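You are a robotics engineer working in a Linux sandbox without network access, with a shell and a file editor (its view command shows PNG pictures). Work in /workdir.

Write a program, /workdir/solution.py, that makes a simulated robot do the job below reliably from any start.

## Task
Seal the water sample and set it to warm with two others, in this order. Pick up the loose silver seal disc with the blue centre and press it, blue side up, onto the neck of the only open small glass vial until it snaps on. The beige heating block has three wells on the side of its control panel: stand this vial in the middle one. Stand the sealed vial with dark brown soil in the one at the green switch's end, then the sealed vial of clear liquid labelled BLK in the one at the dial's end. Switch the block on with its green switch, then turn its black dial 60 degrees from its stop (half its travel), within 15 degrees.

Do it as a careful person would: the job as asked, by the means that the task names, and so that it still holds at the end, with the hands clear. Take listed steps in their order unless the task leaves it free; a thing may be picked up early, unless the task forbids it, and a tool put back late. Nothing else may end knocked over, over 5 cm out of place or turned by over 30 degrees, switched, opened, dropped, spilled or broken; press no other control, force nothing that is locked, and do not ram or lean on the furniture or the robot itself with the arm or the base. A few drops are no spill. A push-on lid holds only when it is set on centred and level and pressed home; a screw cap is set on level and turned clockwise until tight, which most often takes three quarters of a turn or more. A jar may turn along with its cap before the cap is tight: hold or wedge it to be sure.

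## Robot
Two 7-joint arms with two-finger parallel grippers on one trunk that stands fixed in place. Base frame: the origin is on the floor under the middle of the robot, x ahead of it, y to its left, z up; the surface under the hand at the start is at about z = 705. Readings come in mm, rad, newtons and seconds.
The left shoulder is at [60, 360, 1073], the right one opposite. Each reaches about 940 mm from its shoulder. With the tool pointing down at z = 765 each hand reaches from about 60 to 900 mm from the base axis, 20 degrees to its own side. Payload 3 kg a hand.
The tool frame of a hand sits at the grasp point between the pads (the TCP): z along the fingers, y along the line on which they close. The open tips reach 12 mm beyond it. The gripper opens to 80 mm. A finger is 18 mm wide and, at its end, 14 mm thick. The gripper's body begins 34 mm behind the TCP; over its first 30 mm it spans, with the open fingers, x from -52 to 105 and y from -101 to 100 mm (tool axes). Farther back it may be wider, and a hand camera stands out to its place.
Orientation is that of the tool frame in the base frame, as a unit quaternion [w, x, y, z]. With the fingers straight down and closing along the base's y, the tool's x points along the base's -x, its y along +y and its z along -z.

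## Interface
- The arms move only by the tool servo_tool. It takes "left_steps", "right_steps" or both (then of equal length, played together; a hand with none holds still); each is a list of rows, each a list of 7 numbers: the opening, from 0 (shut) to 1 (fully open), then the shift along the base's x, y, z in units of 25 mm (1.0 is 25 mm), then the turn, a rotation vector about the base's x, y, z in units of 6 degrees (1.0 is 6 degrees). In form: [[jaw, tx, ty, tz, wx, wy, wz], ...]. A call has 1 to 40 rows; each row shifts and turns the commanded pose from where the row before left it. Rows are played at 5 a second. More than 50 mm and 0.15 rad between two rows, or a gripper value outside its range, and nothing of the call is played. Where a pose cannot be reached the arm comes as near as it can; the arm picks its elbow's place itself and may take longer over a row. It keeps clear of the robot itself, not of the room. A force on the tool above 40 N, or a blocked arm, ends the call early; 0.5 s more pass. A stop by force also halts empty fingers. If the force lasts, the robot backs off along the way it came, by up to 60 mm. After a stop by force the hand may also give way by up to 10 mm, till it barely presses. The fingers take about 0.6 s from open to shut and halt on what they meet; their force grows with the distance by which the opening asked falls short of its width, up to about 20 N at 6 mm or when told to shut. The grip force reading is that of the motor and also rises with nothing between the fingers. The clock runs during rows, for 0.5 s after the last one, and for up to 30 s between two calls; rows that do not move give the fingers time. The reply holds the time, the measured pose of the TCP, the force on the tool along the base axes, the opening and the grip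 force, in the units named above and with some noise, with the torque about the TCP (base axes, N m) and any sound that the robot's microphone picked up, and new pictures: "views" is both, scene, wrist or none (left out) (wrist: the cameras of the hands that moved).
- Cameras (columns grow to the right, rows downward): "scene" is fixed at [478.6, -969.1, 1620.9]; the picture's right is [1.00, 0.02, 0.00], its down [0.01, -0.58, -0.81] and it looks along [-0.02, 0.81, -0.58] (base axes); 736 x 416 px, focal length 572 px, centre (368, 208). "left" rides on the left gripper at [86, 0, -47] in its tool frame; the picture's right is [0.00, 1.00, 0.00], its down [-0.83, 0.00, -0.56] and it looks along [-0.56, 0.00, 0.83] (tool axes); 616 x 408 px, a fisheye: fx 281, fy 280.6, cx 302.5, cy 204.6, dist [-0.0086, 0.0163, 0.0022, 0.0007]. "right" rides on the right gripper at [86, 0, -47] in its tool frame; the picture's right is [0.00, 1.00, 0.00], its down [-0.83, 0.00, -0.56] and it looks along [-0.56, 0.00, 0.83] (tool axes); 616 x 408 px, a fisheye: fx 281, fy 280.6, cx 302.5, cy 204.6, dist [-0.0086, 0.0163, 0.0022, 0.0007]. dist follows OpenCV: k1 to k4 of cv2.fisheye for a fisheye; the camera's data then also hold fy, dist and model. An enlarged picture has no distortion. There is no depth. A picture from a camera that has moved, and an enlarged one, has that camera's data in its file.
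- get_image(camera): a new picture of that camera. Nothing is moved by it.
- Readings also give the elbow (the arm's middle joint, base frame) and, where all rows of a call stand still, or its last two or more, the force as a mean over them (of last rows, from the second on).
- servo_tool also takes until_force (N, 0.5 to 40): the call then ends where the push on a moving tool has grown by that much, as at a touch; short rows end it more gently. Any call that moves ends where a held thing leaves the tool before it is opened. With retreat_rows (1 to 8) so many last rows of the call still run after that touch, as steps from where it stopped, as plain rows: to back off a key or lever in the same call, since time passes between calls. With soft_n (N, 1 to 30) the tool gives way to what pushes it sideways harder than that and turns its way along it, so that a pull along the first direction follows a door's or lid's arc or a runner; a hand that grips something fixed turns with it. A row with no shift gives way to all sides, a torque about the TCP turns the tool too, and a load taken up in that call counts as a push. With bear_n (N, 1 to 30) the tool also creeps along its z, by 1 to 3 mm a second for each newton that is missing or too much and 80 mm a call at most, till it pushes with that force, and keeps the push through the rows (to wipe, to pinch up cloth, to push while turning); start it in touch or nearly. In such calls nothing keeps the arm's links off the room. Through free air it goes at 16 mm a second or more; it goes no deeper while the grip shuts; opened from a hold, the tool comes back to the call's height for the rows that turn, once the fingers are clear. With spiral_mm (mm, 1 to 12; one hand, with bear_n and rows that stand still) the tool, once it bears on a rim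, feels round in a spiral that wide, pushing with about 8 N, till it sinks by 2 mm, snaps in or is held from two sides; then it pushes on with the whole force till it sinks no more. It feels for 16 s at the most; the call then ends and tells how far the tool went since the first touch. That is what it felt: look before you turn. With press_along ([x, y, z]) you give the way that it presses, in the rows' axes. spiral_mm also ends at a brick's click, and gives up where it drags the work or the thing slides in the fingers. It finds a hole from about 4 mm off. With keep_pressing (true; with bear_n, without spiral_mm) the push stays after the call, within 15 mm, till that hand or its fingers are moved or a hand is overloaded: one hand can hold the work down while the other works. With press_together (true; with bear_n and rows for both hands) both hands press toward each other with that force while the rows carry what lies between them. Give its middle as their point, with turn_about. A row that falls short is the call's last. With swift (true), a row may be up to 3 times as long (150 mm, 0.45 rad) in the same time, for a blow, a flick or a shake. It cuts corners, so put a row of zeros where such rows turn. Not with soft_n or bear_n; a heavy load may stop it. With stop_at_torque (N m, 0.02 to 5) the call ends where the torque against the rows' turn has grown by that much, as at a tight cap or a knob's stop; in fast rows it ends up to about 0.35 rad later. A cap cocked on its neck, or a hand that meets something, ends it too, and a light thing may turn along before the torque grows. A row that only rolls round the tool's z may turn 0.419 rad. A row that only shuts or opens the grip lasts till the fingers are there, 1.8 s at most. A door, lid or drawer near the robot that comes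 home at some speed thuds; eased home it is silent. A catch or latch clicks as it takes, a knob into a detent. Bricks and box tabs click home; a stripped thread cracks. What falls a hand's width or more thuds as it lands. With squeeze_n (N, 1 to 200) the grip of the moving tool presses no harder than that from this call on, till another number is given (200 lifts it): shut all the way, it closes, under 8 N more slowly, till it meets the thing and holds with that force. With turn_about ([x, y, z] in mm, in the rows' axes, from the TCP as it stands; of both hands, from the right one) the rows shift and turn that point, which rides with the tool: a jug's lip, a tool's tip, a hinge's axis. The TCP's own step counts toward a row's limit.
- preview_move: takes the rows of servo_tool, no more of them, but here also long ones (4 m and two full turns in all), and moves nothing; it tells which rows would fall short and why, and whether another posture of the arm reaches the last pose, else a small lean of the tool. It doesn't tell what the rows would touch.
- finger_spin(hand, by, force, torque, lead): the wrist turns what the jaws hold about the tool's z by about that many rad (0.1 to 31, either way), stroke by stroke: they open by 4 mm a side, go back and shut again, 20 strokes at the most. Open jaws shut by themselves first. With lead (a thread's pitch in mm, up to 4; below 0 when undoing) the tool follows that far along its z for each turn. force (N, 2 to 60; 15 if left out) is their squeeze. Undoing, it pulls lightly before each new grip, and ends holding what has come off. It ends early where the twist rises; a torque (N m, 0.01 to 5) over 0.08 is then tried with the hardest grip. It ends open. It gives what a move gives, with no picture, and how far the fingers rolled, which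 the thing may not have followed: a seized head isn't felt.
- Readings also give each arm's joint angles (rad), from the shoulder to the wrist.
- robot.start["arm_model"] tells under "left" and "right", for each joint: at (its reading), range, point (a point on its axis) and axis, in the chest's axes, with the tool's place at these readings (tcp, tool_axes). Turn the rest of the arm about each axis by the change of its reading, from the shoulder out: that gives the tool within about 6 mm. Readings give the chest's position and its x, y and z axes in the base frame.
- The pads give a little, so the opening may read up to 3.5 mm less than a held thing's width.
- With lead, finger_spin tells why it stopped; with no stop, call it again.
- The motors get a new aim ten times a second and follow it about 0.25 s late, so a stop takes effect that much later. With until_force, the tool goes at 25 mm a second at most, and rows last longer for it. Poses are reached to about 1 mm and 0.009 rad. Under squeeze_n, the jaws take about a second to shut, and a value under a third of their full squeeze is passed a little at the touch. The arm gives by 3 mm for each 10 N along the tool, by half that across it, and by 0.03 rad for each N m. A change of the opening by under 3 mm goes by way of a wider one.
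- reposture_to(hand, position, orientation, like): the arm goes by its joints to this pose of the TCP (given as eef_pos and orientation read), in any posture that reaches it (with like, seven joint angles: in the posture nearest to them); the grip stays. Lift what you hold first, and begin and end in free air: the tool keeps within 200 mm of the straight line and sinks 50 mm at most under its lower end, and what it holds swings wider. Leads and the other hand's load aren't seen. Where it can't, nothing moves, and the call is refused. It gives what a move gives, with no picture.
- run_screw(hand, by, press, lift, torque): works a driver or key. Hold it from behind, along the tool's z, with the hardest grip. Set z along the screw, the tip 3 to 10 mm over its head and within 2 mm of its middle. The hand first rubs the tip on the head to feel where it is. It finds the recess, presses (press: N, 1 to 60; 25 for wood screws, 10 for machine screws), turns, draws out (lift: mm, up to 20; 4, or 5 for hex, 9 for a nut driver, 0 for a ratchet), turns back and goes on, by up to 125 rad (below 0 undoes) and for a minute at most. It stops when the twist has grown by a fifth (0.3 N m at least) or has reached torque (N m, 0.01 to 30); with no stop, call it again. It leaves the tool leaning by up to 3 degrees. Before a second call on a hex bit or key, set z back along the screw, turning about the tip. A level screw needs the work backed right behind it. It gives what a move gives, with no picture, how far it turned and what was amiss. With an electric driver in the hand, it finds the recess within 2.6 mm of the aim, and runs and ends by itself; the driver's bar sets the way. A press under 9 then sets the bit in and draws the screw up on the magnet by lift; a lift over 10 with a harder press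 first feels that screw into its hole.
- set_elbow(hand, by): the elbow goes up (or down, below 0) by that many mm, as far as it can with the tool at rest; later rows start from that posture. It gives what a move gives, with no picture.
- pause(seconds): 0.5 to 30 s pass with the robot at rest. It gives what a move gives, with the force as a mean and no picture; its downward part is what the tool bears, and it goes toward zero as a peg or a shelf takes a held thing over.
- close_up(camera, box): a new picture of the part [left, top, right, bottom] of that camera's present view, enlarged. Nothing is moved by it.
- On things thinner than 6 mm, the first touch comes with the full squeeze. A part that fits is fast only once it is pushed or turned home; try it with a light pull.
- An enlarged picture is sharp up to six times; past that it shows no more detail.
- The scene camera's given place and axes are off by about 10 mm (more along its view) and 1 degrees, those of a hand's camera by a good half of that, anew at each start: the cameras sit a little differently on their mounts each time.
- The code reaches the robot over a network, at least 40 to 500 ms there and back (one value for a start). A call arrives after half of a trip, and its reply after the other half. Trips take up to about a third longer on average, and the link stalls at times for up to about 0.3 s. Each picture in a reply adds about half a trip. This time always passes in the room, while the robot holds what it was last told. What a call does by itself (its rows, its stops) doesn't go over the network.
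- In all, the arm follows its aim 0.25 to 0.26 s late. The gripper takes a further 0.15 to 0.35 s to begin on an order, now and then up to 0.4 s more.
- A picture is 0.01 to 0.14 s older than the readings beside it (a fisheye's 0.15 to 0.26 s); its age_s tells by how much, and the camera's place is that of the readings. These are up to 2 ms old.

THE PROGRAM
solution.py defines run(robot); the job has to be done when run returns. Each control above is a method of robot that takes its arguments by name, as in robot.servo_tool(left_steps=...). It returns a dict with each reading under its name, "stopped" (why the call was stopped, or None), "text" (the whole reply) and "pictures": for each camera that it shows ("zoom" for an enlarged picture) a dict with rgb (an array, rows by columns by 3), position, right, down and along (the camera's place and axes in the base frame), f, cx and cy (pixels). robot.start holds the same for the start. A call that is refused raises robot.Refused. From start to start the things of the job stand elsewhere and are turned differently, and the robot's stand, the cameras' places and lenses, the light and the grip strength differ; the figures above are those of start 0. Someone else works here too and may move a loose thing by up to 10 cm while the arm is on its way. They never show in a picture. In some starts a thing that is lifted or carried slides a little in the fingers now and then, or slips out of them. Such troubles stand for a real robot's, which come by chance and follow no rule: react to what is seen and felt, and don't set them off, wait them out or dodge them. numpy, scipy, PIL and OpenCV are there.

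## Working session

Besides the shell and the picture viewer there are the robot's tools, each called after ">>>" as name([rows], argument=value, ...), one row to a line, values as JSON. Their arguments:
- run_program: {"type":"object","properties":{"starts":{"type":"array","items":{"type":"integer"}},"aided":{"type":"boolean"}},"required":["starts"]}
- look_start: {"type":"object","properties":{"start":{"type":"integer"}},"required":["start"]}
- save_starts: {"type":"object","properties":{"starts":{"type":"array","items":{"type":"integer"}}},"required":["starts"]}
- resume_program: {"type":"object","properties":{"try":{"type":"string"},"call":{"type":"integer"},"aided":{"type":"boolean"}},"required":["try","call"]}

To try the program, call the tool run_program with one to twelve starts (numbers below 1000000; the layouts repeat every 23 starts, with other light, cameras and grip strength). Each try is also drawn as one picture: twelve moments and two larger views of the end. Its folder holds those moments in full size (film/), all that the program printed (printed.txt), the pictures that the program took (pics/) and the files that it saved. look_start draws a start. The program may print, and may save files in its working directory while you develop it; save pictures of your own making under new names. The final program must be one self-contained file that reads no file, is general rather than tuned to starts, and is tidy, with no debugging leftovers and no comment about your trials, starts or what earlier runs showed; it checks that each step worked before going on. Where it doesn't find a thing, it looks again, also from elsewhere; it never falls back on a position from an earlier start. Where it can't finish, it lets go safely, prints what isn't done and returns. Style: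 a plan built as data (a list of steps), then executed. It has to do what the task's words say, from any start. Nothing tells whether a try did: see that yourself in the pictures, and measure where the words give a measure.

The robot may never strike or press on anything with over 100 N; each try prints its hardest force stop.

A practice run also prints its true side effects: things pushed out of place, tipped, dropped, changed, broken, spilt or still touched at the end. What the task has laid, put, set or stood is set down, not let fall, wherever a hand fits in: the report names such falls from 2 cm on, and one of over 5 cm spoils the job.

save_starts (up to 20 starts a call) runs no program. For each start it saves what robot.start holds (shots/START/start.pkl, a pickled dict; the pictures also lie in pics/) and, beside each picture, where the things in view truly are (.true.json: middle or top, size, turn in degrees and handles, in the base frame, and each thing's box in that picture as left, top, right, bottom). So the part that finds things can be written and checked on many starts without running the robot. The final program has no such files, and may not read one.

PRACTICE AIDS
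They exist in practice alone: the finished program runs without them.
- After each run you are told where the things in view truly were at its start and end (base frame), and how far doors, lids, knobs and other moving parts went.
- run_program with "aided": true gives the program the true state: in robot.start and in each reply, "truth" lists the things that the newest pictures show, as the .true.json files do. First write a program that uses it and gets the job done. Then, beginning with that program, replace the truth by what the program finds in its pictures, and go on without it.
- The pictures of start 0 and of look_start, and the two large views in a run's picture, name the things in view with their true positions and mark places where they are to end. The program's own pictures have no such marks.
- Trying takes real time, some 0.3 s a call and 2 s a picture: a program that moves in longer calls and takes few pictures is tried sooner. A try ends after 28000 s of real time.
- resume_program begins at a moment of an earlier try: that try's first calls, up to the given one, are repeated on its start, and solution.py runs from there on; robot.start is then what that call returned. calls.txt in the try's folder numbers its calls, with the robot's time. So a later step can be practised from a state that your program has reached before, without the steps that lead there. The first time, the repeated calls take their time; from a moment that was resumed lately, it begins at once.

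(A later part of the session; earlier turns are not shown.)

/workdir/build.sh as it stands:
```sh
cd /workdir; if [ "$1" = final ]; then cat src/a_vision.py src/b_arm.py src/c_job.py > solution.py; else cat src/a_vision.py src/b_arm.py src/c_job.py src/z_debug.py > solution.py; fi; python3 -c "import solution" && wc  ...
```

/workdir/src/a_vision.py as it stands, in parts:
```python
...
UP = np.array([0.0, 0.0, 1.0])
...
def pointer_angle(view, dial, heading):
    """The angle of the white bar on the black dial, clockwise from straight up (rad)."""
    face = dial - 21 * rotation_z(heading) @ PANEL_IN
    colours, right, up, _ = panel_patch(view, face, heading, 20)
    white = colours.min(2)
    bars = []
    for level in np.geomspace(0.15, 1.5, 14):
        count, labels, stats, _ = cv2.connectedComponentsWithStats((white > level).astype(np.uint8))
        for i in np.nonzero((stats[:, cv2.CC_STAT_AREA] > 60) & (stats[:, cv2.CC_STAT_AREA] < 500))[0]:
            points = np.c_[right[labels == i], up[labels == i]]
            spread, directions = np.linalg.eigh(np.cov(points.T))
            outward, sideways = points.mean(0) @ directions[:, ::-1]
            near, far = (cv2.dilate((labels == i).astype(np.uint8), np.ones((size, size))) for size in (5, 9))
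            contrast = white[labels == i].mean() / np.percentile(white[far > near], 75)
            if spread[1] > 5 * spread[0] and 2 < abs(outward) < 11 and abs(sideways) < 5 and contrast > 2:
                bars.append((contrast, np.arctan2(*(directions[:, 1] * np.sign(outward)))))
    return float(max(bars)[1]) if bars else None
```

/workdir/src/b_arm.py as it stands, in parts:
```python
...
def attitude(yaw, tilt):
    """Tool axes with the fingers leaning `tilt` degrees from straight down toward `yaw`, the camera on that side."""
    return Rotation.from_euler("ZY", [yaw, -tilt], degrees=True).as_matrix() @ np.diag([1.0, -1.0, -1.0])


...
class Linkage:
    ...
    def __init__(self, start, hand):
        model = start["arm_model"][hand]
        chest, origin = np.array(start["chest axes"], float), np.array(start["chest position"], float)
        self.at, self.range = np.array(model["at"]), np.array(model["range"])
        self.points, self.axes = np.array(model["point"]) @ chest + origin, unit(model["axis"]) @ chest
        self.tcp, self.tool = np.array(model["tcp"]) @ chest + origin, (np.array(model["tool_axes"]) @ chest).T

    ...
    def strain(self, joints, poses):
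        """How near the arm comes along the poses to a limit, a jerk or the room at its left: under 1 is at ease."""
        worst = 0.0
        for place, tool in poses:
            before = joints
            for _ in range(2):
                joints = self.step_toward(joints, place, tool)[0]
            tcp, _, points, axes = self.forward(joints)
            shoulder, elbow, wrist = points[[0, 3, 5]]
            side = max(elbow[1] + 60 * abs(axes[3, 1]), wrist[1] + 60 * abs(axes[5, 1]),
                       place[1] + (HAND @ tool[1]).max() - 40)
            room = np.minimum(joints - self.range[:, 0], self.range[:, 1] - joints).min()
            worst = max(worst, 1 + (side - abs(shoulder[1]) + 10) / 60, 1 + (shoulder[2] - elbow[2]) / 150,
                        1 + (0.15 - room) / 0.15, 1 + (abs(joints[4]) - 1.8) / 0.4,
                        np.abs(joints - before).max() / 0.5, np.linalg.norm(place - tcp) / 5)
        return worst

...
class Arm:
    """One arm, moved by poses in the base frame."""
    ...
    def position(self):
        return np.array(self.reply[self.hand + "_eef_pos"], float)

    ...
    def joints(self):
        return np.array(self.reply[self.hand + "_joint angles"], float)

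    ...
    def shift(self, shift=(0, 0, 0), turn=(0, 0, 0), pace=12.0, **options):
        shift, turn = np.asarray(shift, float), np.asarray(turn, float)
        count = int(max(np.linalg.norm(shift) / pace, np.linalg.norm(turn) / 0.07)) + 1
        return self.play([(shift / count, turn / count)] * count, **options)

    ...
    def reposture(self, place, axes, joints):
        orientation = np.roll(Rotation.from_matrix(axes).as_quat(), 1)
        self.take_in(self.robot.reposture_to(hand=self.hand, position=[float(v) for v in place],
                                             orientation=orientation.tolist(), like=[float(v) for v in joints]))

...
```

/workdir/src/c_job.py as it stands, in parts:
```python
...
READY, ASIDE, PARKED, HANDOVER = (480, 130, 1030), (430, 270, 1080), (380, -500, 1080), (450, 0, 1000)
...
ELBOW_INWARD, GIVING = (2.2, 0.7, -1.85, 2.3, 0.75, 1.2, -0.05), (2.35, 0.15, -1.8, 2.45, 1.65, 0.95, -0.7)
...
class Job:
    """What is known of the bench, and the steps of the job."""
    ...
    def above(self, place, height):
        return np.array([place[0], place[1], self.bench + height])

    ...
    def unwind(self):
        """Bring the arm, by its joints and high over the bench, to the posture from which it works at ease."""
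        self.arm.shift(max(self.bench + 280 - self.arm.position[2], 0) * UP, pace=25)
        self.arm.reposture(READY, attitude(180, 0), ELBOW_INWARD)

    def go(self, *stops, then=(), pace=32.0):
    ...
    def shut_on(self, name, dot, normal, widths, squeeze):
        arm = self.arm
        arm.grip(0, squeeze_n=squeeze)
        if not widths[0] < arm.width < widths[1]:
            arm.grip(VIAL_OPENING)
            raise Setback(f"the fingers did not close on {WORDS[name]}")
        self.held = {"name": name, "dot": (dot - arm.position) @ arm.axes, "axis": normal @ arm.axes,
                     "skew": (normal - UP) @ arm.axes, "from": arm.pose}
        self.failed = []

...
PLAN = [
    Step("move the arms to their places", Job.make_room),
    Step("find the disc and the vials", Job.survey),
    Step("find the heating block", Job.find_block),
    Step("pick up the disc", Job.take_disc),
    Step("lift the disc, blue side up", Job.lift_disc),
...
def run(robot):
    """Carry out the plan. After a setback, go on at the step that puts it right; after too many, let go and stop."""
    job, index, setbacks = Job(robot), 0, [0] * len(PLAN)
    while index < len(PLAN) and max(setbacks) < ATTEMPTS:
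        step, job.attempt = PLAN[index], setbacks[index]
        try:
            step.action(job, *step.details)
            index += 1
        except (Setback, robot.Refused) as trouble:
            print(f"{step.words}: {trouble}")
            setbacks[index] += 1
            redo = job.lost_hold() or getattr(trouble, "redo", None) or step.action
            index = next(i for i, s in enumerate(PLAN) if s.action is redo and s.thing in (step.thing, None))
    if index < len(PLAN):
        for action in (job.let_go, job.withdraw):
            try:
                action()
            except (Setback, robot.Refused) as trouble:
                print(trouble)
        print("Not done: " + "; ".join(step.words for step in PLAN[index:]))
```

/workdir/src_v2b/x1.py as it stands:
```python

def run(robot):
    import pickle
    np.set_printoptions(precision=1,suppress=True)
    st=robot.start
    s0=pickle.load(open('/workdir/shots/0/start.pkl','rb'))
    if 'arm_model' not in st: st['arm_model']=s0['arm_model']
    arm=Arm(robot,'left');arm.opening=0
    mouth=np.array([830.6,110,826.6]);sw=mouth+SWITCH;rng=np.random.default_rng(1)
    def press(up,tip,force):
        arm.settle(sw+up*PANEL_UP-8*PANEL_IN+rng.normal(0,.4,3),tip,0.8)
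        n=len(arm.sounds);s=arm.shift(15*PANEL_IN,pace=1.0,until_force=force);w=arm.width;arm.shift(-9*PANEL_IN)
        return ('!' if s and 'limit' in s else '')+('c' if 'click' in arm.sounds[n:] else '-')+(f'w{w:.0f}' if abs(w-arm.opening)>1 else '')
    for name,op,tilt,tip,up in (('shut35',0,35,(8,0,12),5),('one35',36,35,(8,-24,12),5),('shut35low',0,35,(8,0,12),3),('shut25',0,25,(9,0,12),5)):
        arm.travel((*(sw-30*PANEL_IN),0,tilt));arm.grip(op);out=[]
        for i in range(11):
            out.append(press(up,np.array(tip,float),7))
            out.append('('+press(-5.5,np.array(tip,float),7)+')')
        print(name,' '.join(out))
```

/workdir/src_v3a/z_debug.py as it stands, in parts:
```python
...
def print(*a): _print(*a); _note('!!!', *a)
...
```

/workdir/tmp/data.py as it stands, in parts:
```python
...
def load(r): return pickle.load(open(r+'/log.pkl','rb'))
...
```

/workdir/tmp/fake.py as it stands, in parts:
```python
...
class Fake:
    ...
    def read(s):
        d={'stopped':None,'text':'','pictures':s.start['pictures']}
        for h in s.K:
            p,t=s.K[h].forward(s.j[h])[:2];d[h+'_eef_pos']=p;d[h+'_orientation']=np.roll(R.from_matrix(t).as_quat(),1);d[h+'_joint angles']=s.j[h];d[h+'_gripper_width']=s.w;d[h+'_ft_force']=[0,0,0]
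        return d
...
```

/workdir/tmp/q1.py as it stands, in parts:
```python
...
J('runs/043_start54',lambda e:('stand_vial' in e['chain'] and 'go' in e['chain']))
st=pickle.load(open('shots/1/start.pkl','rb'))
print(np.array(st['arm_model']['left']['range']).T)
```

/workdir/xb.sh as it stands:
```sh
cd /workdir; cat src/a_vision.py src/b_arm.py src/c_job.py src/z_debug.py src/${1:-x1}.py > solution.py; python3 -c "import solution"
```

```bash
cd /workdir && grep -c "unwind<go\|unwind<best" runs/043_*/trace.txt runs/046_*/trace.txt; cat > tmp/q2.py <<'E'
import sys,pickle,glob,numpy as np
np.set_printoptions(precision=2,suppress=True,linewidth=170)
for f in sorted(sum((glob.glob('runs/%s_*/log.pkl'%r) for r in sys.argv[1:]),[])):
    L=pickle.load(open(f,'rb'))
    R=[e['reply'] for e in L if 'left_joint angles' in e['reply']][3:]
    Q=np.array([r['left_joint angles'] for r in R]); E=np.array([r['left_elbow'] for r in R])
    print(f[5:-8].ljust(12),'min',Q.min(0),'max',Q.max(0),'el y %.0f z %.0f'%(E[:,1].max(),E[:,2].min()),'rep',sum(e['call']=='reposture_to' for e in L))
E
python3 tmp/q2.py 043 046; grep -A7 "no way" runs/046_start7/trace.txt | tail -1 >/dev/null; awk '/^216 /,/stand_vial t37/' runs/046_start7/trace.txt | grep "swivel\|unwind\|travel" | cut -c1-130 | head
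```

```text
runs/043_start54/trace.txt:0
runs/043_start55/trace.txt:0
runs/043_start56/trace.txt:0
runs/043_start57/trace.txt:0
runs/043_start58/trace.txt:0
runs/043_start59/trace.txt:0
runs/046_start1/trace.txt:7
runs/046_start12/trace.txt:0
runs/046_start7/trace.txt:5
043_start54  min [ 0.28 -0.06 -2.04  1.35 -1.27 -0.22 -3.44] max [ 2.68  1.24 -0.04  2.69  1.27  1.72  0.32] el y 301 z 1141 rep 9
043_start55  min [ 0.36 -0.14 -1.87  1.21 -1.22 -0.14 -3.25] max [2.7  1.23 0.41 2.56 1.26 1.72 0.33] el y 316 z 1147 rep 13
043_start56  min [ 0.33 -0.15 -2.06  1.2  -1.22 -0.16 -3.27] max [2.7  1.24 0.44 2.57 1.28 1.72 0.32] el y 316 z 1119 rep 13
043_start57  min [ 0.29 -0.06 -1.97  1.29 -1.17 -0.21 -3.43] max [ 2.69  1.41 -0.06  2.88  1.57  1.72  0.33] el y 304 z 1086 rep 13
043_start58  min [ 0.43  0.14 -1.85  0.68 -0.77 -0.05 -3.21] max [ 2.73  1.47 -0.12  2.85  1.53  1.72  0.32] el y 247 z 1068 rep 23
043_start59  min [ 0.29  0.48 -1.86  0.98 -0.47 -0.11 -3.33] max [ 2.7   1.4  -0.06  2.81  1.55  1.72  0.33] el y 283 z 1083 rep 22
046_start1   min [-2.08 -1.24 -2.02  1.39 -0.65 -0.01 -3.42] max [2.69 1.35 2.4  2.82 1.51 1.72 0.32] el y 383 z 1123 rep 22
046_start12  min [ 0.29 -0.21 -1.86  0.74 -1.17 -0.03 -3.16] max [2.7  1.47 0.63 2.82 1.26 1.72 0.33] el y 319 z 1066 rep 29
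046_start7   min [-2.04 -1.29 -1.93  1.35 -0.64 -0.13 -3.41] max [2.7  1.39 2.37 2.83 1.54 1.72 0.33] el y 389 z 1109 rep 26
216 travel<go<carry_to t348 [720.5 150.9 914.3] F [-0.5  0.2  0. ] w 21.6 el 157 
    = best_swivel (2.93, 2.59, 2)
219 shift<unwind<go t351 [719.4 150.5 983.6] F [0.3 0.3 0.2] w 21.6 el 169 
220 reposture<unwind<go t359 [ 479.7  130.2 1030.2] F [ 0.3  0.1 -0.1] w 21.6 el 161 
221 travel<go<stand_vial t368 [717.5 150.7 915.9] F [-1.  -0.2 -0.8] w 21.6 el 252 
222 travel<go<stand_vial t370 [829.1 151.5 907.7] F [-1.4 -0.5  0.5] w 21.6 el 277 
```

```bash
cd /workdir && cat > tmp/sub.py <<'E'
def sub(path, pairs):
    s = open(path).read()
    for a, b in pairs:
        assert s.count(a) == 1, (path, s.count(a), a)
        s = s.replace(a, b)
    open(path, 'w').write(s)
E
python3 - <<'E'
import sys; sys.path.insert(0,'tmp')
from sub import sub
sub('src/b_arm.py', [
("""        \"\"\"How near the arm comes along the poses to a limit, a jerk or the room at its left: under 1 is at ease.\"\"\"
""", """        \"\"\"How near the arm comes along the poses to a limit, a jerk, a flip or the wall: under 1 is at ease.\"\"\"
"""),
("""1 + (0.15 - room) / 0.15, 1 + (abs(joints[4]) - 1.8) / 0.4,
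""", """1 + (0.15 - room) / 0.15, 1 + (joints[2] - 0.6) / 0.5, 1 + (abs(joints[4]) - 1.8) / 0.4,
"""),
])
sub('src/c_job.py', [
("""        self.arm.shift(max(self.bench + 280 - self.arm.position[2], 0) * UP, pace=25)
        self.arm.reposture(READY, attitude(180, 0), ELBOW_INWARD)
""", """        arm = self.arm
        for start in (self.above(arm.position, max(arm.position[2] - self.bench, 280)), READY):
            arm.shift(start - arm.position, pace=25)
            with suppress(self.robot.Refused):
                arm.reposture(READY, attitude(180, 0), ELBOW_INWARD)
                return
"""),
])
E
cat > src/x8.py <<'E'

def run(robot):
    job = Job.__new__(Job); job.robot = robot; job.bench = 705.0
    robot.start['arm_model'] = _pk.loads(bytes.fromhex('MODEL'))
    job.arm = Arm(robot, 'left'); job.arm.opening = 0
    _r = job.arm.take_in
    def t(r): _r(r); print(job.arm.position, job.arm.joints, r['left_elbow'], r['stopped'])
    job.arm.take_in = t
    job.unwind()
E
python3 - <<'E'
import pickle
st=pickle.load(open('shots/1/start.pkl','rb'))
s=open('src/x8.py').read().replace('MODEL',pickle.dumps(st['arm_model']).hex()); open('src/x8.py','w').write(s)
E
sh xb.sh x8
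```

```text
(no output)
```

>>> resume_program(try="046_start1", call=199)

```text
start 1: the program ran to its end; ended at 330 s after 4 calls; force stops 0; side effects: hs open b is still touched; picture: runs/047_start1/film.png
truly, at the start (base frame, mm): uncrimped water vial middle [430.0, -70.0, 742.0], turned -90.0 degrees; middle front block well top [831.0, 110.0, 791.0], turned -90.0 degrees; uncrimped soil vial middle [430.0, 100.0, 742.0], turned -90.0 degrees; left front block well top [831.0, 152.0, 791.0], turned -90.0 degrees; blank headspace vial middle [530.0, 158.0, 743.0], turned -168.0 degrees; right front block well top [831.0, 68.0, 791.0], turned -90.0 degrees; heating block switch middle [744.0, 182.0, 747.0], turned to -7.0 degrees (shut -7.0, open 7.0); block temperature dial middle [742.0, 50.0, 752.0], turned to 0.0 degrees (shut 0.0, open 120.0); crimper lever middle [861.0, -178.0, 1029.0], turned to -0.0 degrees (shut 0.0, open 60.0); yellow tube cap middle [584.0, 274.0, 803.0], turned -84.0 degrees; dispenser plunger middle [870.0, -380.0, 1007.0], slid to -0.0 (shut 0.0, open 28.0); crimper jaw middle [810.0, -150.0, 838.0], slid to -0.0 (shut 0.0, open 27.0); crimp cap middle [430.0, 100.0, 782.0], turned -90.0 degrees; solvent beaker middle [580.0, -230.0, 741.0], turned -90.0 degrees; orange-capped sample tube middle [584.0, 242.0, 759.0], turned -100.0 degrees; yellow-capped sample tube middle [584.0, 274.0, 757.0], turned -84.0 degrees
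truly, at the end (base frame, mm): uncrimped water vial middle [831.0, 110.0, 828.0], turned -149.0 degrees; middle front block well top [831.0, 110.0, 791.0], turned -90.0 degrees; uncrimped soil vial middle [496.0, 130.0, 1011.0], turned 37.0 degrees; left front block well top [831.0, 152.0, 791.0], turned -90.0 degrees; blank headspace vial middle [530.0, 158.0, 743.0], turned -168.0 degrees; right front block well top [831.0, 68.0, 791.0], turned -90.0 degrees; heating block switch middle [744.0, 182.0, 747.0], turned to -7.0 degrees (shut -7.0, open 7.0); block temperature dial middle [742.0, 50.0, 752.0], turned to 0.0 degrees (shut 0.0, open 120.0); crimp cap middle [471.0, 130.0, 1041.0], turned 36.0 degrees; yellow tube cap middle [584.0, 274.0, 803.0], turned -84.0 degrees; orange-capped sample tube middle [584.0, 242.0, 759.0], turned -100.0 degrees; headspace vial middle [618.0, 82.0, 747.0], turned -105.0 degrees; empty tube middle [616.0, 242.0, 759.0], turned -96.0 degrees; crimped oil vial middle [582.0, 10.0, 747.0], turned -104.0 degrees; headspace vial middle [618.0, 46.0, 747.0], turned -68.0 degrees; yellow-capped sample tube middle [584.0, 274.0, 757.0], turned -84.0 degrees
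truly, parts that move: heating block switch turns from -7 (shut) to 7 (open) degrees: -7 at the start, -7 to -7 on the way, -7 at the end; block temperature dial turns from 0 (shut) to 120 (open) degrees: 0 at the start, 0 to 0 on the way, 0 at the end; crimper lever turns from 0 (shut) to 60 (open) degrees: -0 at the start, -0 to -0 on the way, -0 at the end; dispenser plunger slides from 0 (shut) to 28 (open) mm: -0 at the start, -0 to -0 on the way, -0 at the end; crimper jaw slides from 0 (shut) to 27 (open) mm: -0 at the start, -0 to -0 on the way, -0 at the end
[721.5 153.1 983.8] [-1.9 -0.6  2.2  2.1  0.2  0.1 -2.7] [197.2, 182.3, 1307.7] None
[ 479.9  129.6 1028.5] [-0.5 -0.7  1.2  2.7  0.3  0.2 -2.5] [-48.7, 205.3, 1339.9] None
[ 480.   130.3 1030.1] [ 2.2  0.7 -1.8  2.3  0.8  1.2 -0.1] [13.9, 158.0, 1324.4] None
```

```bash
cd /workdir && rm src/x8.py && cat src/x1.py && sh xb.sh x7
```

```text
def run(robot, _run=run):
    import pickle
    st=robot.start
    s0=pickle.load(open('/workdir/shots/0/start.pkl','rb'))
    if 'arm_model' not in st: st['arm_model']=s0['arm_model']
    arm=Arm(robot,'left');arm.shift(200*UP,pace=25)
    st.update({k:v for k,v in arm.reply.items() if k!='pictures'})
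    st['pictures']=robot.get_image(camera='left')['pictures']
    del PLAN[7:]
    _run(robot)
```

>>> run_program(starts=[1,7], aided=true)

```text
start 1: the program ran to its end; ended at 459 s after 289 calls; force stops 0; side effects: none; picture: runs/048_start1/film.png
truly, at the start (base frame, mm): uncrimped water vial middle [430.0, -70.0, 742.0], turned -90.0 degrees; middle front block well top [831.0, 110.0, 791.0], turned -90.0 degrees; uncrimped soil vial middle [430.0, 100.0, 742.0], turned -90.0 degrees; left front block well top [831.0, 152.0, 791.0], turned -90.0 degrees; blank headspace vial middle [530.0, 158.0, 743.0], turned -168.0 degrees; right front block well top [831.0, 68.0, 791.0], turned -90.0 degrees; heating block switch middle [744.0, 182.0, 747.0], turned to -7.0 degrees (shut -7.0, open 7.0); block temperature dial middle [742.0, 50.0, 752.0], turned to 0.0 degrees (shut 0.0, open 120.0); crimper lever middle [861.0, -178.0, 1029.0], turned to -0.0 degrees (shut 0.0, open 60.0); yellow tube cap middle [584.0, 274.0, 803.0], turned -84.0 degrees; dispenser plunger middle [870.0, -380.0, 1007.0], slid to -0.0 (shut 0.0, open 28.0); crimper jaw middle [810.0, -150.0, 838.0], slid to -0.0 (shut 0.0, open 27.0); crimp cap middle [430.0, 100.0, 782.0], turned -90.0 degrees; solvent beaker middle [580.0, -230.0, 741.0], turned -90.0 degrees; orange-capped sample tube middle [584.0, 242.0, 759.0], turned -100.0 degrees; yellow-capped sample tube middle [584.0, 274.0, 757.0], turned -84.0 degrees
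truly, at the end (base frame, mm): uncrimped water vial middle [830.0, 110.0, 828.0], turned -150.0 degrees; middle front block well top [831.0, 110.0, 791.0], turned -90.0 degrees; uncrimped soil vial middle [831.0, 152.0, 828.0], turned -160.0 degrees; left front block well top [831.0, 152.0, 791.0], turned -90.0 degrees; blank headspace vial middle [831.0, 67.0, 829.0], turned 104.0 degrees; right front block well top [831.0, 68.0, 791.0], turned -90.0 degrees; heating block switch middle [744.0, 182.0, 747.0], turned to -7.0 degrees (shut -7.0, open 7.0); block temperature dial middle [742.0, 50.0, 752.0], turned to 0.0 degrees (shut 0.0, open 120.0); yellow tube cap middle [584.0, 274.0, 803.0], turned -84.0 degrees; orange-capped sample tube middle [584.0, 242.0, 759.0], turned -100.0 degrees; headspace vial middle [618.0, 82.0, 747.0], turned -105.0 degrees; crimped oil vial middle [582.0, 10.0, 747.0], turned -104.0 degrees; empty tube middle [616.0, 242.0, 759.0], turned -96.0 degrees; headspace vial middle [618.0, 46.0, 747.0], turned -68.0 degrees; yellow-capped sample tube middle [584.0, 274.0, 757.0], turned -84.0 degrees; empty tube middle [616.0, 274.0, 759.0], turned -76.0 degrees
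truly, parts that move: heating block switch turns from -7 (shut) to 7 (open) degrees: -7 at the start, -7 to -7 on the way, -7 at the end; block temperature dial turns from 0 (shut) to 120 (open) degrees: 0 at the start, 0 to 0 on the way, 0 at the end; crimper lever turns from 0 (shut) to 60 (open) degrees: -0 at the start, -0 to -0 on the way, -0 at the end; dispenser plunger slides from 0 (shut) to 28 (open) mm: -0 at the start, -0 to -0 on the way, -0 at the end; crimper jaw slides from 0 (shut) to 27 (open) mm: -0 at the start, -0 to -0 on the way, -0 at the end; vortex speed dial turns from 0 (shut) to 120 (open) degrees: 0 at the start, 0 to 0 on the way, 0 at the end
TEST slid water 15 20.4
lift the water vial: it has been stood on a free place, for a better hold
TEST slid soil 15 21.1
lift the soil vial: it has been stood on a free place, for a better hold
TEST slid blank 15 21.0
lift the BLK vial: it has been stood on a free place, for a better hold

start 7: the program ran to its end; ended at 471 s after 279 calls; force stops 0; side effects: none; picture: runs/048_start7/film.png
truly, at the start (base frame, mm): uncrimped water vial middle [430.0, -70.0, 742.0], turned -90.0 degrees; middle front block well top [831.0, 110.0, 791.0], turned -90.0 degrees; uncrimped soil vial middle [430.0, 100.0, 742.0], turned -90.0 degrees; left front block well top [831.0, 152.0, 791.0], turned -90.0 degrees; blank headspace vial middle [321.0, 149.0, 743.0], turned 6.0 degrees; right front block well top [831.0, 68.0, 791.0], turned -90.0 degrees; heating block switch middle [744.0, 182.0, 747.0], turned to -7.0 degrees (shut -7.0, open 7.0); block temperature dial middle [742.0, 50.0, 752.0], turned to 0.0 degrees (shut 0.0, open 120.0); crimper lever middle [861.0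, -178.0, 1029.0], turned to -0.0 degrees (shut 0.0, open 60.0); yellow tube cap middle [584.0, 274.0, 803.0], turned -84.0 degrees; green-capped sample tube middle [584.0, 306.0, 759.0], turned -71.0 degrees; empty tube middle [616.0, 338.0, 759.0], turned -100.0 degrees; blue-capped sample tube middle [584.0, 338.0, 759.0], turned -108.0 degrees; empty tube middle [616.0, 274.0, 759.0], turned -76.0 degrees; empty tube middle [616.0, 370.0, 759.0], turned -87.0 degrees; red-capped sample tube middle [584.0, 370.0, 759.0], turned -108.0 degrees
truly, at the end (base frame, mm): uncrimped water vial middle [831.0, 111.0, 828.0], turned -149.0 degrees; middle front block well top [831.0, 110.0, 791.0], turned -90.0 degrees; uncrimped soil vial middle [832.0, 150.0, 828.0], turned -180.0 degrees; left front block well top [831.0, 152.0, 791.0], turned -90.0 degrees; blank headspace vial middle [832.0, 68.0, 829.0], turned -142.0 degrees; right front block well top [831.0, 68.0, 791.0], turned -90.0 degrees; heating block switch middle [744.0, 182.0, 747.0], turned to -7.0 degrees (shut -7.0, open 7.0); block temperature dial middle [742.0, 50.0, 752.0], turned to 0.0 degrees (shut 0.0, open 120.0); yellow tube cap middle [584.0, 274.0, 803.0], turned -84.0 degrees; orange-capped sample tube middle [584.0, 242.0, 759.0], turned -100.0 degrees; headspace vial middle [618.0, 82.0, 747.0], turned -105.0 degrees; empty tube middle [616.0, 242.0, 759.0], turned -96.0 degrees; crimped oil vial middle [582.0, 10.0, 747.0], turned -104.0 degrees; headspace vial middle [618.0, 46.0, 747.0], turned -68.0 degrees; yellow-capped sample tube middle [584.0, 274.0, 757.0], turned -84.0 degrees; empty tube middle [616.0, 274.0, 759.0], turned -76.0 degrees
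truly, parts that move: heating block switch turns from -7 (shut) to 7 (open) degrees: -7 at the start, -7 to -7 on the way, -7 at the end; block temperature dial turns from 0 (shut) to 120 (open) degrees: 0 at the start, 0 to 0 on the way, 0 at the end; crimper lever turns from 0 (shut) to 60 (open) degrees: -0 at the start, -0 to -0 on the way, -0 at the end; crimper jaw slides from 0 (shut) to 27 (open) mm: -0 at the start, -0 to -0 on the way, -0 at the end
TEST slid water 19 19.7
lift the water vial: it has been stood on a free place, for a better hold
TEST slid soil 19 20.3
lift the soil vial: it has been stood on a free place, for a better hold
TEST slid blank 18 20.2
lift the BLK vial: it has been stood on a free place, for a better hold
```

```bash
cd /workdir && python3 tmp/q2.py 048; grep -l "turned over\|blue side down" runs/*/printed.txt; for d in $(grep -l "turned over" runs/*/printed.txt | xargs -n1 dirname); do echo $d; head -3 $d/calls.txt | cut -c1-150; ls $d | tr '\n' ' '; echo; done; cat src/x3.py; cat src/x2.py
```

```text
048_start1   min [ 0.18 -0.31 -1.98  1.36 -1.31 -0.04 -3.42] max [2.7  1.32 0.63 2.82 1.5  1.71 0.33] el y 390 z 1127 rep 35
048_start7   min [-0.06 -0.32 -1.94  1.32 -1.23 -0.04 -3.41] max [2.7  1.35 0.69 2.81 1.55 1.71 0.33] el y 388 z 1120 rep 45
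runs/034_start6/printed.txt
runs/036_start52/printed.txt
runs/034_start6
1 3.3 s servo_tool
2 7.6 s reposture_to
3 9.3 s servo_tool
calls.txt film.png log.pkl printed.txt solution.py trace.txt 
runs/036_start52
1 4.0 s servo_tool
2 8.2 s reposture_to
3 10.1 s servo_tool
calls.txt film.png printed.txt solution.py trace.txt 

def run(robot, _run=run):
    first = [True]; orig = Job.lift_disc
    def lift_disc(job):
        if first[0]: first[0] = False; job.held['axis'] = -job.held['axis']
        orig(job)
    Job.lift_disc = lift_disc
    PLAN[4] = PLAN[4]._replace(action=lift_disc)
    del PLAN[7:]
    _run(robot)

def _drop(job, well=None, swing=None):
    arm = job.arm; rng = np.random.default_rng(int(arm.reply['clock'] * 100))
    goal = np.array(job.staging(WELLS[0])); pose = arm.pose
    f = rng.uniform(0.0, 0.45)
    if job.held['name'] == 'blank': f = rng.uniform(0.0, 0.9)
    mid = pose + f * (goal - pose); mid[2] = pose[2]
    job.go(mid)
    v = unit((goal - pose)[:3] * (1, 1, 0)) * rng.uniform(0, 25)
    arm.opening = 34; arm.play([(v, np.zeros(3))] * 4); arm.grip(0)
    print('dropped', job.held['name'], 'at', arm.position, arm.sounds[-2:])
    job.in_block.append(job.held['name']); job.held = None
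def _end(job):
    job.attempt = 0
    def survey(): job.views_from(job.survey_poses())
    survey()
def run(robot, _run=run):
    PLAN[:] = [s._replace(action=_drop) if s.action is Job.stand_vial else s for s in PLAN if s.action not in (Job.check_well, Job.switch_on, Job.set_dial, Job.withdraw)] + [Step('end', _end)]
    _run(robot)
```

```bash
cd /workdir && for s in 1 7; do echo == $s; awk '{for(i=1;i<NF;i++) if($i=="el" && $(i+1)>335) {print prev; print $0}; prev=$0}' runs/048_start$s/trace.txt | grep -v "get_image\|close_up\|settle" | sed -E 's/ F \[[^]]*\]//' | uniq | cut -c1-120 | head -24; done; grep -c unwind runs/048_*/trace.txt
```

```text
== 1
1 R:travel<make_room t4 [ 377.6 -500.5 1079.2] w 80.0 el -361 
2 shift<unwind<make_room t5 [ 459.8  244.3 1062.2] w 79.9 el 354 
133 reposture<prepare<go t220 [722.2 109.1 911.8] w 29.1 el 50 
134 travel<go<views_from t226 [304.   74.1 956. ] w 29.1 el 390 
    = best_swivel (1.61, 1.14, 7)
136 reposture<prepare<go t228 [304.   74.  955.6] w 29.1 el 381 
137 reposture<prepare<go t230 [303.7  73.7 955.8] w 29.1 el 368 
138 reposture<prepare<go t231 [304.4  73.7 956.3] w 29.1 el 347 
== 7
1 R:travel<make_room t4 [ 379.6 -499.6 1080.3] w 79.9 el -374 
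2 shift<unwind<make_room t5 [ 600.2  309.3 1078.1] w 80.2 el 356 
129 reposture<prepare<go t218 [719.9 109.5 913.8] w 28.5 el 48 
130 travel<go<views_from t224 [303.9  73.1 954.5] w 28.5 el 384 
    = best_swivel (1.62, 1.14, 7)
132 reposture<prepare<go t226 [304.6  73.2 954.7] w 28.5 el 374 
133 reposture<prepare<go t228 [304.5  73.2 954.6] w 28.5 el 359 
134 reposture<prepare<go t229 [304.2  73.  954.5] w 28.5 el 348 
203 reposture<prepare<go t339 [720.5 150.1 913.2] w 28.3 el 59 
204 travel<go<views_from t346 [264.1  64.  954. ] w 28.3 el 388 
    = best_swivel (3.45, 1.26, 9)
206 reposture<prepare<go t348 [264.6  63.6 954.6] w 28.3 el 374 
207 reposture<prepare<go t350 [264.2  64.1 954.2] w 28.3 el 359 
208 reposture<prepare<go t351 [264.   63.6 953.7] w 28.3 el 349 
209 reposture<prepare<go t352 [264.5  63.8 953.7] w 28.3 el 341 
runs/048_start1/trace.txt:2
runs/048_start7/trace.txt:2
```

View /workdir/runs/048_start7/film.png

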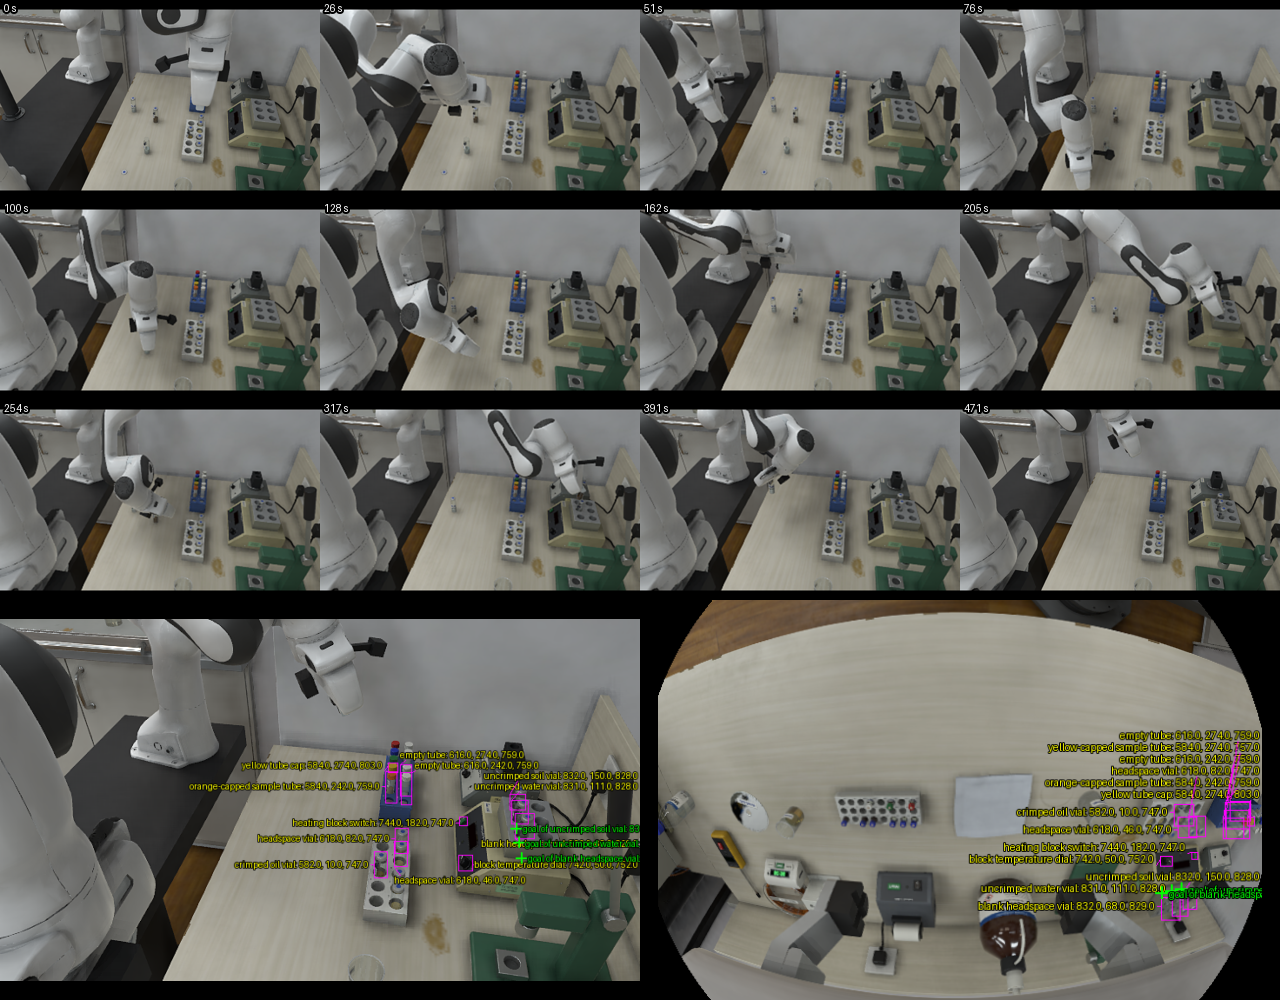

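```bash
cd /workdir && sh xb.sh x3
```

```text
(no output)
```

>>> run_program(starts=[6,13], aided=true)

```text
start 6: the program ran to its end; ended at 281 s after 127 calls; force stops 0; side effects: none; picture: runs/049_start6/film.png
truly, at the start (base frame, mm): uncrimped water vial middle [480.0, -120.0, 742.0], turned -90.0 degrees; uncrimped soil vial middle [480.0, 50.0, 742.0], turned -90.0 degrees; left front block well top [881.0, 102.0, 791.0], turned -90.0 degrees; blank headspace vial middle [420.0, 209.0, 743.0], turned -142.0 degrees; right front block well top [881.0, 18.0, 791.0], turned -90.0 degrees; heating block switch middle [794.0, 132.0, 747.0], turned to -7.0 degrees (shut -7.0, open 7.0); block temperature dial middle [792.0, 0.0, 752.0], turned to 0.0 degrees (shut 0.0, open 120.0); yellow tube cap middle [634.0, 224.0, 803.0], turned -84.0 degrees; green-capped sample tube middle [634.0, 256.0, 759.0], turned -71.0 degrees; blue-capped sample tube middle [634.0, 288.0, 759.0], turned -108.0 degrees; orange-capped sample tube middle [634.0, 192.0, 759.0], turned -100.0 degrees; yellow-capped sample tube middle [634.0, 224.0, 757.0], turned -84.0 degrees; red-capped sample tube middle [634.0, 320.0, 759.0], turned -108.0 degrees; empty tube middle [666.0, 224.0, 759.0], turned -76.0 degrees; empty tube middle [666.0, 288.0, 759.0], turned -100.0 degrees; empty tube middle [666.0, 192.0, 759.0], turned -96.0 degrees
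truly, at the end (base frame, mm): uncrimped water vial middle [480.0, -120.0, 742.0], turned -90.0 degrees; middle front block well top [881.0, 60.0, 791.0], turned -90.0 degrees; uncrimped soil vial middle [480.0, 50.0, 742.0], turned -90.0 degrees; left front block well top [881.0, 102.0, 791.0], turned -90.0 degrees; blank headspace vial middle [420.0, 209.0, 743.0], turned -142.0 degrees; right front block well top [881.0, 18.0, 791.0], turned -90.0 degrees; heating block switch middle [794.0, 132.0, 747.0], turned to -7.0 degrees (shut -7.0, open 7.0); block temperature dial middle [792.0, 0.0, 752.0], turned to 0.0 degrees (shut 0.0, open 120.0); crimp cap middle [480.0, -120.0, 782.0], turned -120.0 degrees; crimp cap middle [480.0, 50.0, 782.0], turned -90.0 degrees; crimped oil vial middle [632.0, -40.0, 747.0], turned -104.0 degrees; headspace vial middle [668.0, -112.0, 747.0], turned -107.0 degrees; headspace vial middle [668.0, -76.0, 747.0], turned -94.0 degrees; headspace rack middle [650.0, -40.0, 722.0], turned -90.0 degrees; headspace vial middle [668.0, -4.0, 747.0], turned -68.0 degrees; solvent beaker middle [630.0, -280.0, 741.0], turned -90.0 degrees
truly, parts that move: heating block switch turns from -7 (shut) to 7 (open) degrees: -7 at the start, -7 to -7 on the way, -7 at the end; block temperature dial turns from 0 (shut) to 120 (open) degrees: 0 at the start, 0 to 0 on the way, 0 at the end; crimper jaw slides from 0 (shut) to 27 (open) mm: -0 at the start, -0 to -0 on the way, -0 at the end; fume cupboard fan knob turns from 0 (shut) to 180 (open) degrees: -0 at the start, -0 to -0 on the way, -0 at the end
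lift the disc, blue side up: it lay blue side down and has been turned over
lift the disc, blue side up: it lay blue side down and has been turned over

start 13: the program ran to its end; ended at 256 s after 117 calls; force stops 0; side effects: none; picture: runs/049_start13/film.png
truly, at the start (base frame, mm): uncrimped water vial middle [480.0, -70.0, 742.0], turned -90.0 degrees; middle front block well top [881.0, 110.0, 791.0], turned -90.0 degrees; uncrimped soil vial middle [480.0, 100.0, 742.0], turned -90.0 degrees; left front block well top [881.0, 152.0, 791.0], turned -90.0 degrees; blank headspace vial middle [463.0, 274.0, 743.0], turned 158.0 degrees; right front block well top [881.0, 68.0, 791.0], turned -90.0 degrees; heating block switch middle [794.0, 182.0, 747.0], turned to -7.0 degrees (shut -7.0, open 7.0); block temperature dial middle [792.0, 50.0, 752.0], turned to 0.0 degrees (shut 0.0, open 120.0); yellow tube cap middle [634.0, 274.0, 803.0], turned -84.0 degrees; crimp cap middle [480.0, 100.0, 782.0], turned -90.0 degrees; orange-capped sample tube middle [634.0, 242.0, 759.0], turned -100.0 degrees; yellow-capped sample tube middle [634.0, 274.0, 757.0], turned -84.0 degrees; green-capped sample tube middle [634.0, 306.0, 759.0], turned -71.0 degrees; blue-capped sample tube middle [634.0, 338.0, 759.0], turned -108.0 degrees; empty tube middle [666.0, 242.0, 759.0], turned -96.0 degrees; empty tube middle [666.0, 274.0, 759.0], turned -76.0 degrees
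truly, at the end (base frame, mm): uncrimped water vial middle [480.0, -70.0, 742.0], turned -90.0 degrees; middle front block well top [881.0, 110.0, 791.0], turned -90.0 degrees; uncrimped soil vial middle [480.0, 100.0, 742.0], turned -90.0 degrees; left front block well top [881.0, 152.0, 791.0], turned -90.0 degrees; blank headspace vial middle [463.0, 274.0, 743.0], turned 158.0 degrees; right front block well top [881.0, 68.0, 791.0], turned -90.0 degrees; heating block switch middle [794.0, 182.0, 747.0], turned to -7.0 degrees (shut -7.0, open 7.0); block temperature dial middle [792.0, 50.0, 752.0], turned to 0.0 degrees (shut 0.0, open 120.0); crimp cap middle [480.0, -70.0, 782.0], turned -9.0 degrees; crimp cap middle [480.0, 100.0, 782.0], turned -90.0 degrees; crimped oil vial middle [632.0, 10.0, 747.0], turned -104.0 degrees; headspace vial middle [668.0, -62.0, 747.0], turned -107.0 degrees; headspace vial middle [668.0, -26.0, 747.0], turned -94.0 degrees; headspace rack middle [650.0, 10.0, 722.0], turned -90.0 degrees; headspace vial middle [668.0, 46.0, 747.0], turned -68.0 degrees; solvent beaker middle [630.0, -230.0, 741.0], turned -90.0 degrees
truly, parts that move: heating block switch turns from -7 (shut) to 7 (open) degrees: -7 at the start, -7 to -7 on the way, -7 at the end; block temperature dial turns from 0 (shut) to 120 (open) degrees: 0 at the start, 0 to 0 on the way, 0 at the end; crimper jaw slides from 0 (shut) to 27 (open) mm: -0 at the start, -0 to -0 on the way, -0 at the end
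lift the disc, blue side up: it lay blue side down and has been turned over
lift the disc, blue side up: it lay blue side down and has been turned over
```

```bash
cd /workdir && python3 - <<'E'
import sys; sys.path.insert(0,'tmp')
from sub import sub
sub('src/c_job.py', [
("""    job, index, setbacks = Job(robot), 0, [0] * len(PLAN)
""", """    job, index, setbacks = Job(robot), 0, [0] * len(PLAN)
    troubles = (Setback, robot.Refused, ValueError)  # a fit to a poor picture may raise ValueError
"""),
("""        except (Setback, robot.Refused) as trouble:
            print(f"{step.words}""", """        except troubles as trouble:
            print(f"{step.words}"""),
("""            except (Setback, robot.Refused) as trouble:
                print(trouble)""", """            except troubles as trouble:
                print(trouble)"""),
])
E
sh build.sh final && awk 'length > 120 {print FILENAME": "FNR": "length}' solution.py; python3 - <<'E'
import ast,re,collections
src=open('solution.py').read(); t=ast.parse(src)
loads=collections.Counter(n.id for n in ast.walk(t) if isinstance(n,ast.Name) and isinstance(n.ctx,ast.Load))
attrs=collections.Counter(n.attr for n in ast.walk(t) if isinstance(n,ast.Attribute) and isinstance(n.ctx,ast.Load))
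for n in ast.walk(t):
    if isinstance(n,(ast.FunctionDef,ast.ClassDef)) and not loads[n.name] and not attrs[n.name] and not n.name.startswith('__'): print('unused def',n.name)
    if isinstance(n,ast.alias) and not loads[n.asname or n.name]: print('unused import',n.name)
    if isinstance(n,ast.Attribute) and isinstance(n.ctx,ast.Store) and not attrs[n.attr]: print('unused attr',n.attr)
    if isinstance(n,ast.FunctionDef):
        l={m.id for m in ast.walk(n) if isinstance(m,ast.Name) and isinstance(m.ctx,ast.Load)}
        for m in ast.walk(n):
            if isinstance(m,ast.Name) and isinstance(m.ctx,ast.Store) and m.id not in l and m.id!='_': print('unused local',n.name,m.id)
        for a in n.args.args:
            if a.arg not in l and a.arg!='self': print('unused arg',n.name,a.arg)
for s in t.body:
    if isinstance(s,ast.Assign):
        for m in ast.walk(s):
            if isinstance(m,ast.Name) and isinstance(m.ctx,ast.Store) and not loads[m.id] and m.id.isupper(): print('unused const',m.id)
print(re.findall(r'.*(?:open\(|pickle|truth|TEST|debug|trial).*',src))
E
grep -n "#" solution.py | cut -c1-150; tail -52 solution.py; rm -rf src_v3; cp -r src src_v3; md5sum solution.py
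```

```text
1466 solution.py
unused local pointer_angle count
unused def run
unused attr redo
[]
15:# Sizes of the things (mm); heights count from the bench.
22:# Places on the heating block, from the mouth of the middle front well: x to the rear, y to the switch's end.
573:# Points on the lower side of the open hand, in the tool frame.
811:# Poses (x, y, z, yaw, tilt) that show the whole bench from many sides.
818:# Postures of the left arm, as joint angles: at work, and when it hands something over.
847:    # ---------------------------------------------------------------- moving and looking
967:    # ---------------------------------------------------------------- taking things up
1210:    # ---------------------------------------------------------------- sealing
1276:    # ---------------------------------------------------------------- the heating block
1408:    # ---------------------------------------------------------------- beginning and end
1449:    troubles = (Setback, robot.Refused, ValueError)  # a fit to a poor picture may raise ValueError
        self.go((*READY, 30, 19))


Step = namedtuple("Step", "words action thing details", defaults=(None, ()))


def stand_in_well(name, place, well, swing):
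    return [Step(f"pick up {WORDS[name]}", Job.take_vial, name, (name,)),
            Step(f"lift {WORDS[name]}", Job.lift_vial, name),
            Step(f"stand {WORDS[name]} in {place}", Job.stand_vial, name, (well, swing)),
            Step(f"check {place}", Job.check_well, name, (well,))]


PLAN = [
    Step("move the arms to their places", Job.make_room),
    Step("find the disc and the vials", Job.survey),
    Step("find the heating block", Job.find_block),
    Step("pick up the disc", Job.take_disc),
    Step("lift the disc, blue side up", Job.lift_disc),
    Step("set the disc on the open vial", Job.set_disc_on),
    Step("press the disc until it snaps on", Job.press_disc),
    *stand_in_well("water", "the middle well", WELLS[0], 0),
    *stand_in_well("soil", "the well at the switch's end", WELLS[1], -10),
    *stand_in_well("blank", "the well at the dial's end", WELLS[2], 12),
    Step("switch the block on", Job.switch_on),
    Step("turn the dial by 60 degrees", Job.set_dial),
    Step("take the hand clear", Job.withdraw),
]
ATTEMPTS = 7


def run(robot):
    """Carry out the plan. After a setback, go on at the step that puts it right; after too many, let go and stop."""
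    job, index, setbacks = Job(robot), 0, [0] * len(PLAN)
    troubles = (Setback, robot.Refused, ValueError)  # a fit to a poor picture may raise ValueError
    while index < len(PLAN) and max(setbacks) < ATTEMPTS:
        step, job.attempt = PLAN[index], setbacks[index]
        try:
            step.action(job, *step.details)
            index += 1
        except troubles as trouble:
            print(f"{step.words}: {trouble}")
            setbacks[index] += 1
            redo = job.lost_hold() or getattr(trouble, "redo", None) or step.action
            index = next(i for i, s in enumerate(PLAN) if s.action is redo and s.thing in (step.thing, None))
    if index < len(PLAN):
        for action in (job.let_go, job.withdraw):
            try:
                action()
            except troubles as trouble:
                print(trouble)
        print("Not done: " + "; ".join(step.words for step in PLAN[index:]))
b92dbe2c0386c57b4dfb21eed86fcbe6  solution.py
```

```bash
cd /workdir && sed -i 's/        count, labels, stats, _ = cv2.connectedComponentsWithStats((white > level)/        _, labels, stats, _ = cv2.connectedComponentsWithStats((white > level)/' src/a_vision.py && sh build.sh final && rm -rf src_v3 && cp -r src src_v3 && cp solution.py src_v3/final.py && md5sum solution.py
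```

```text
1466 solution.py
825e579be5831d9e34fab14708a60174  solution.py
```

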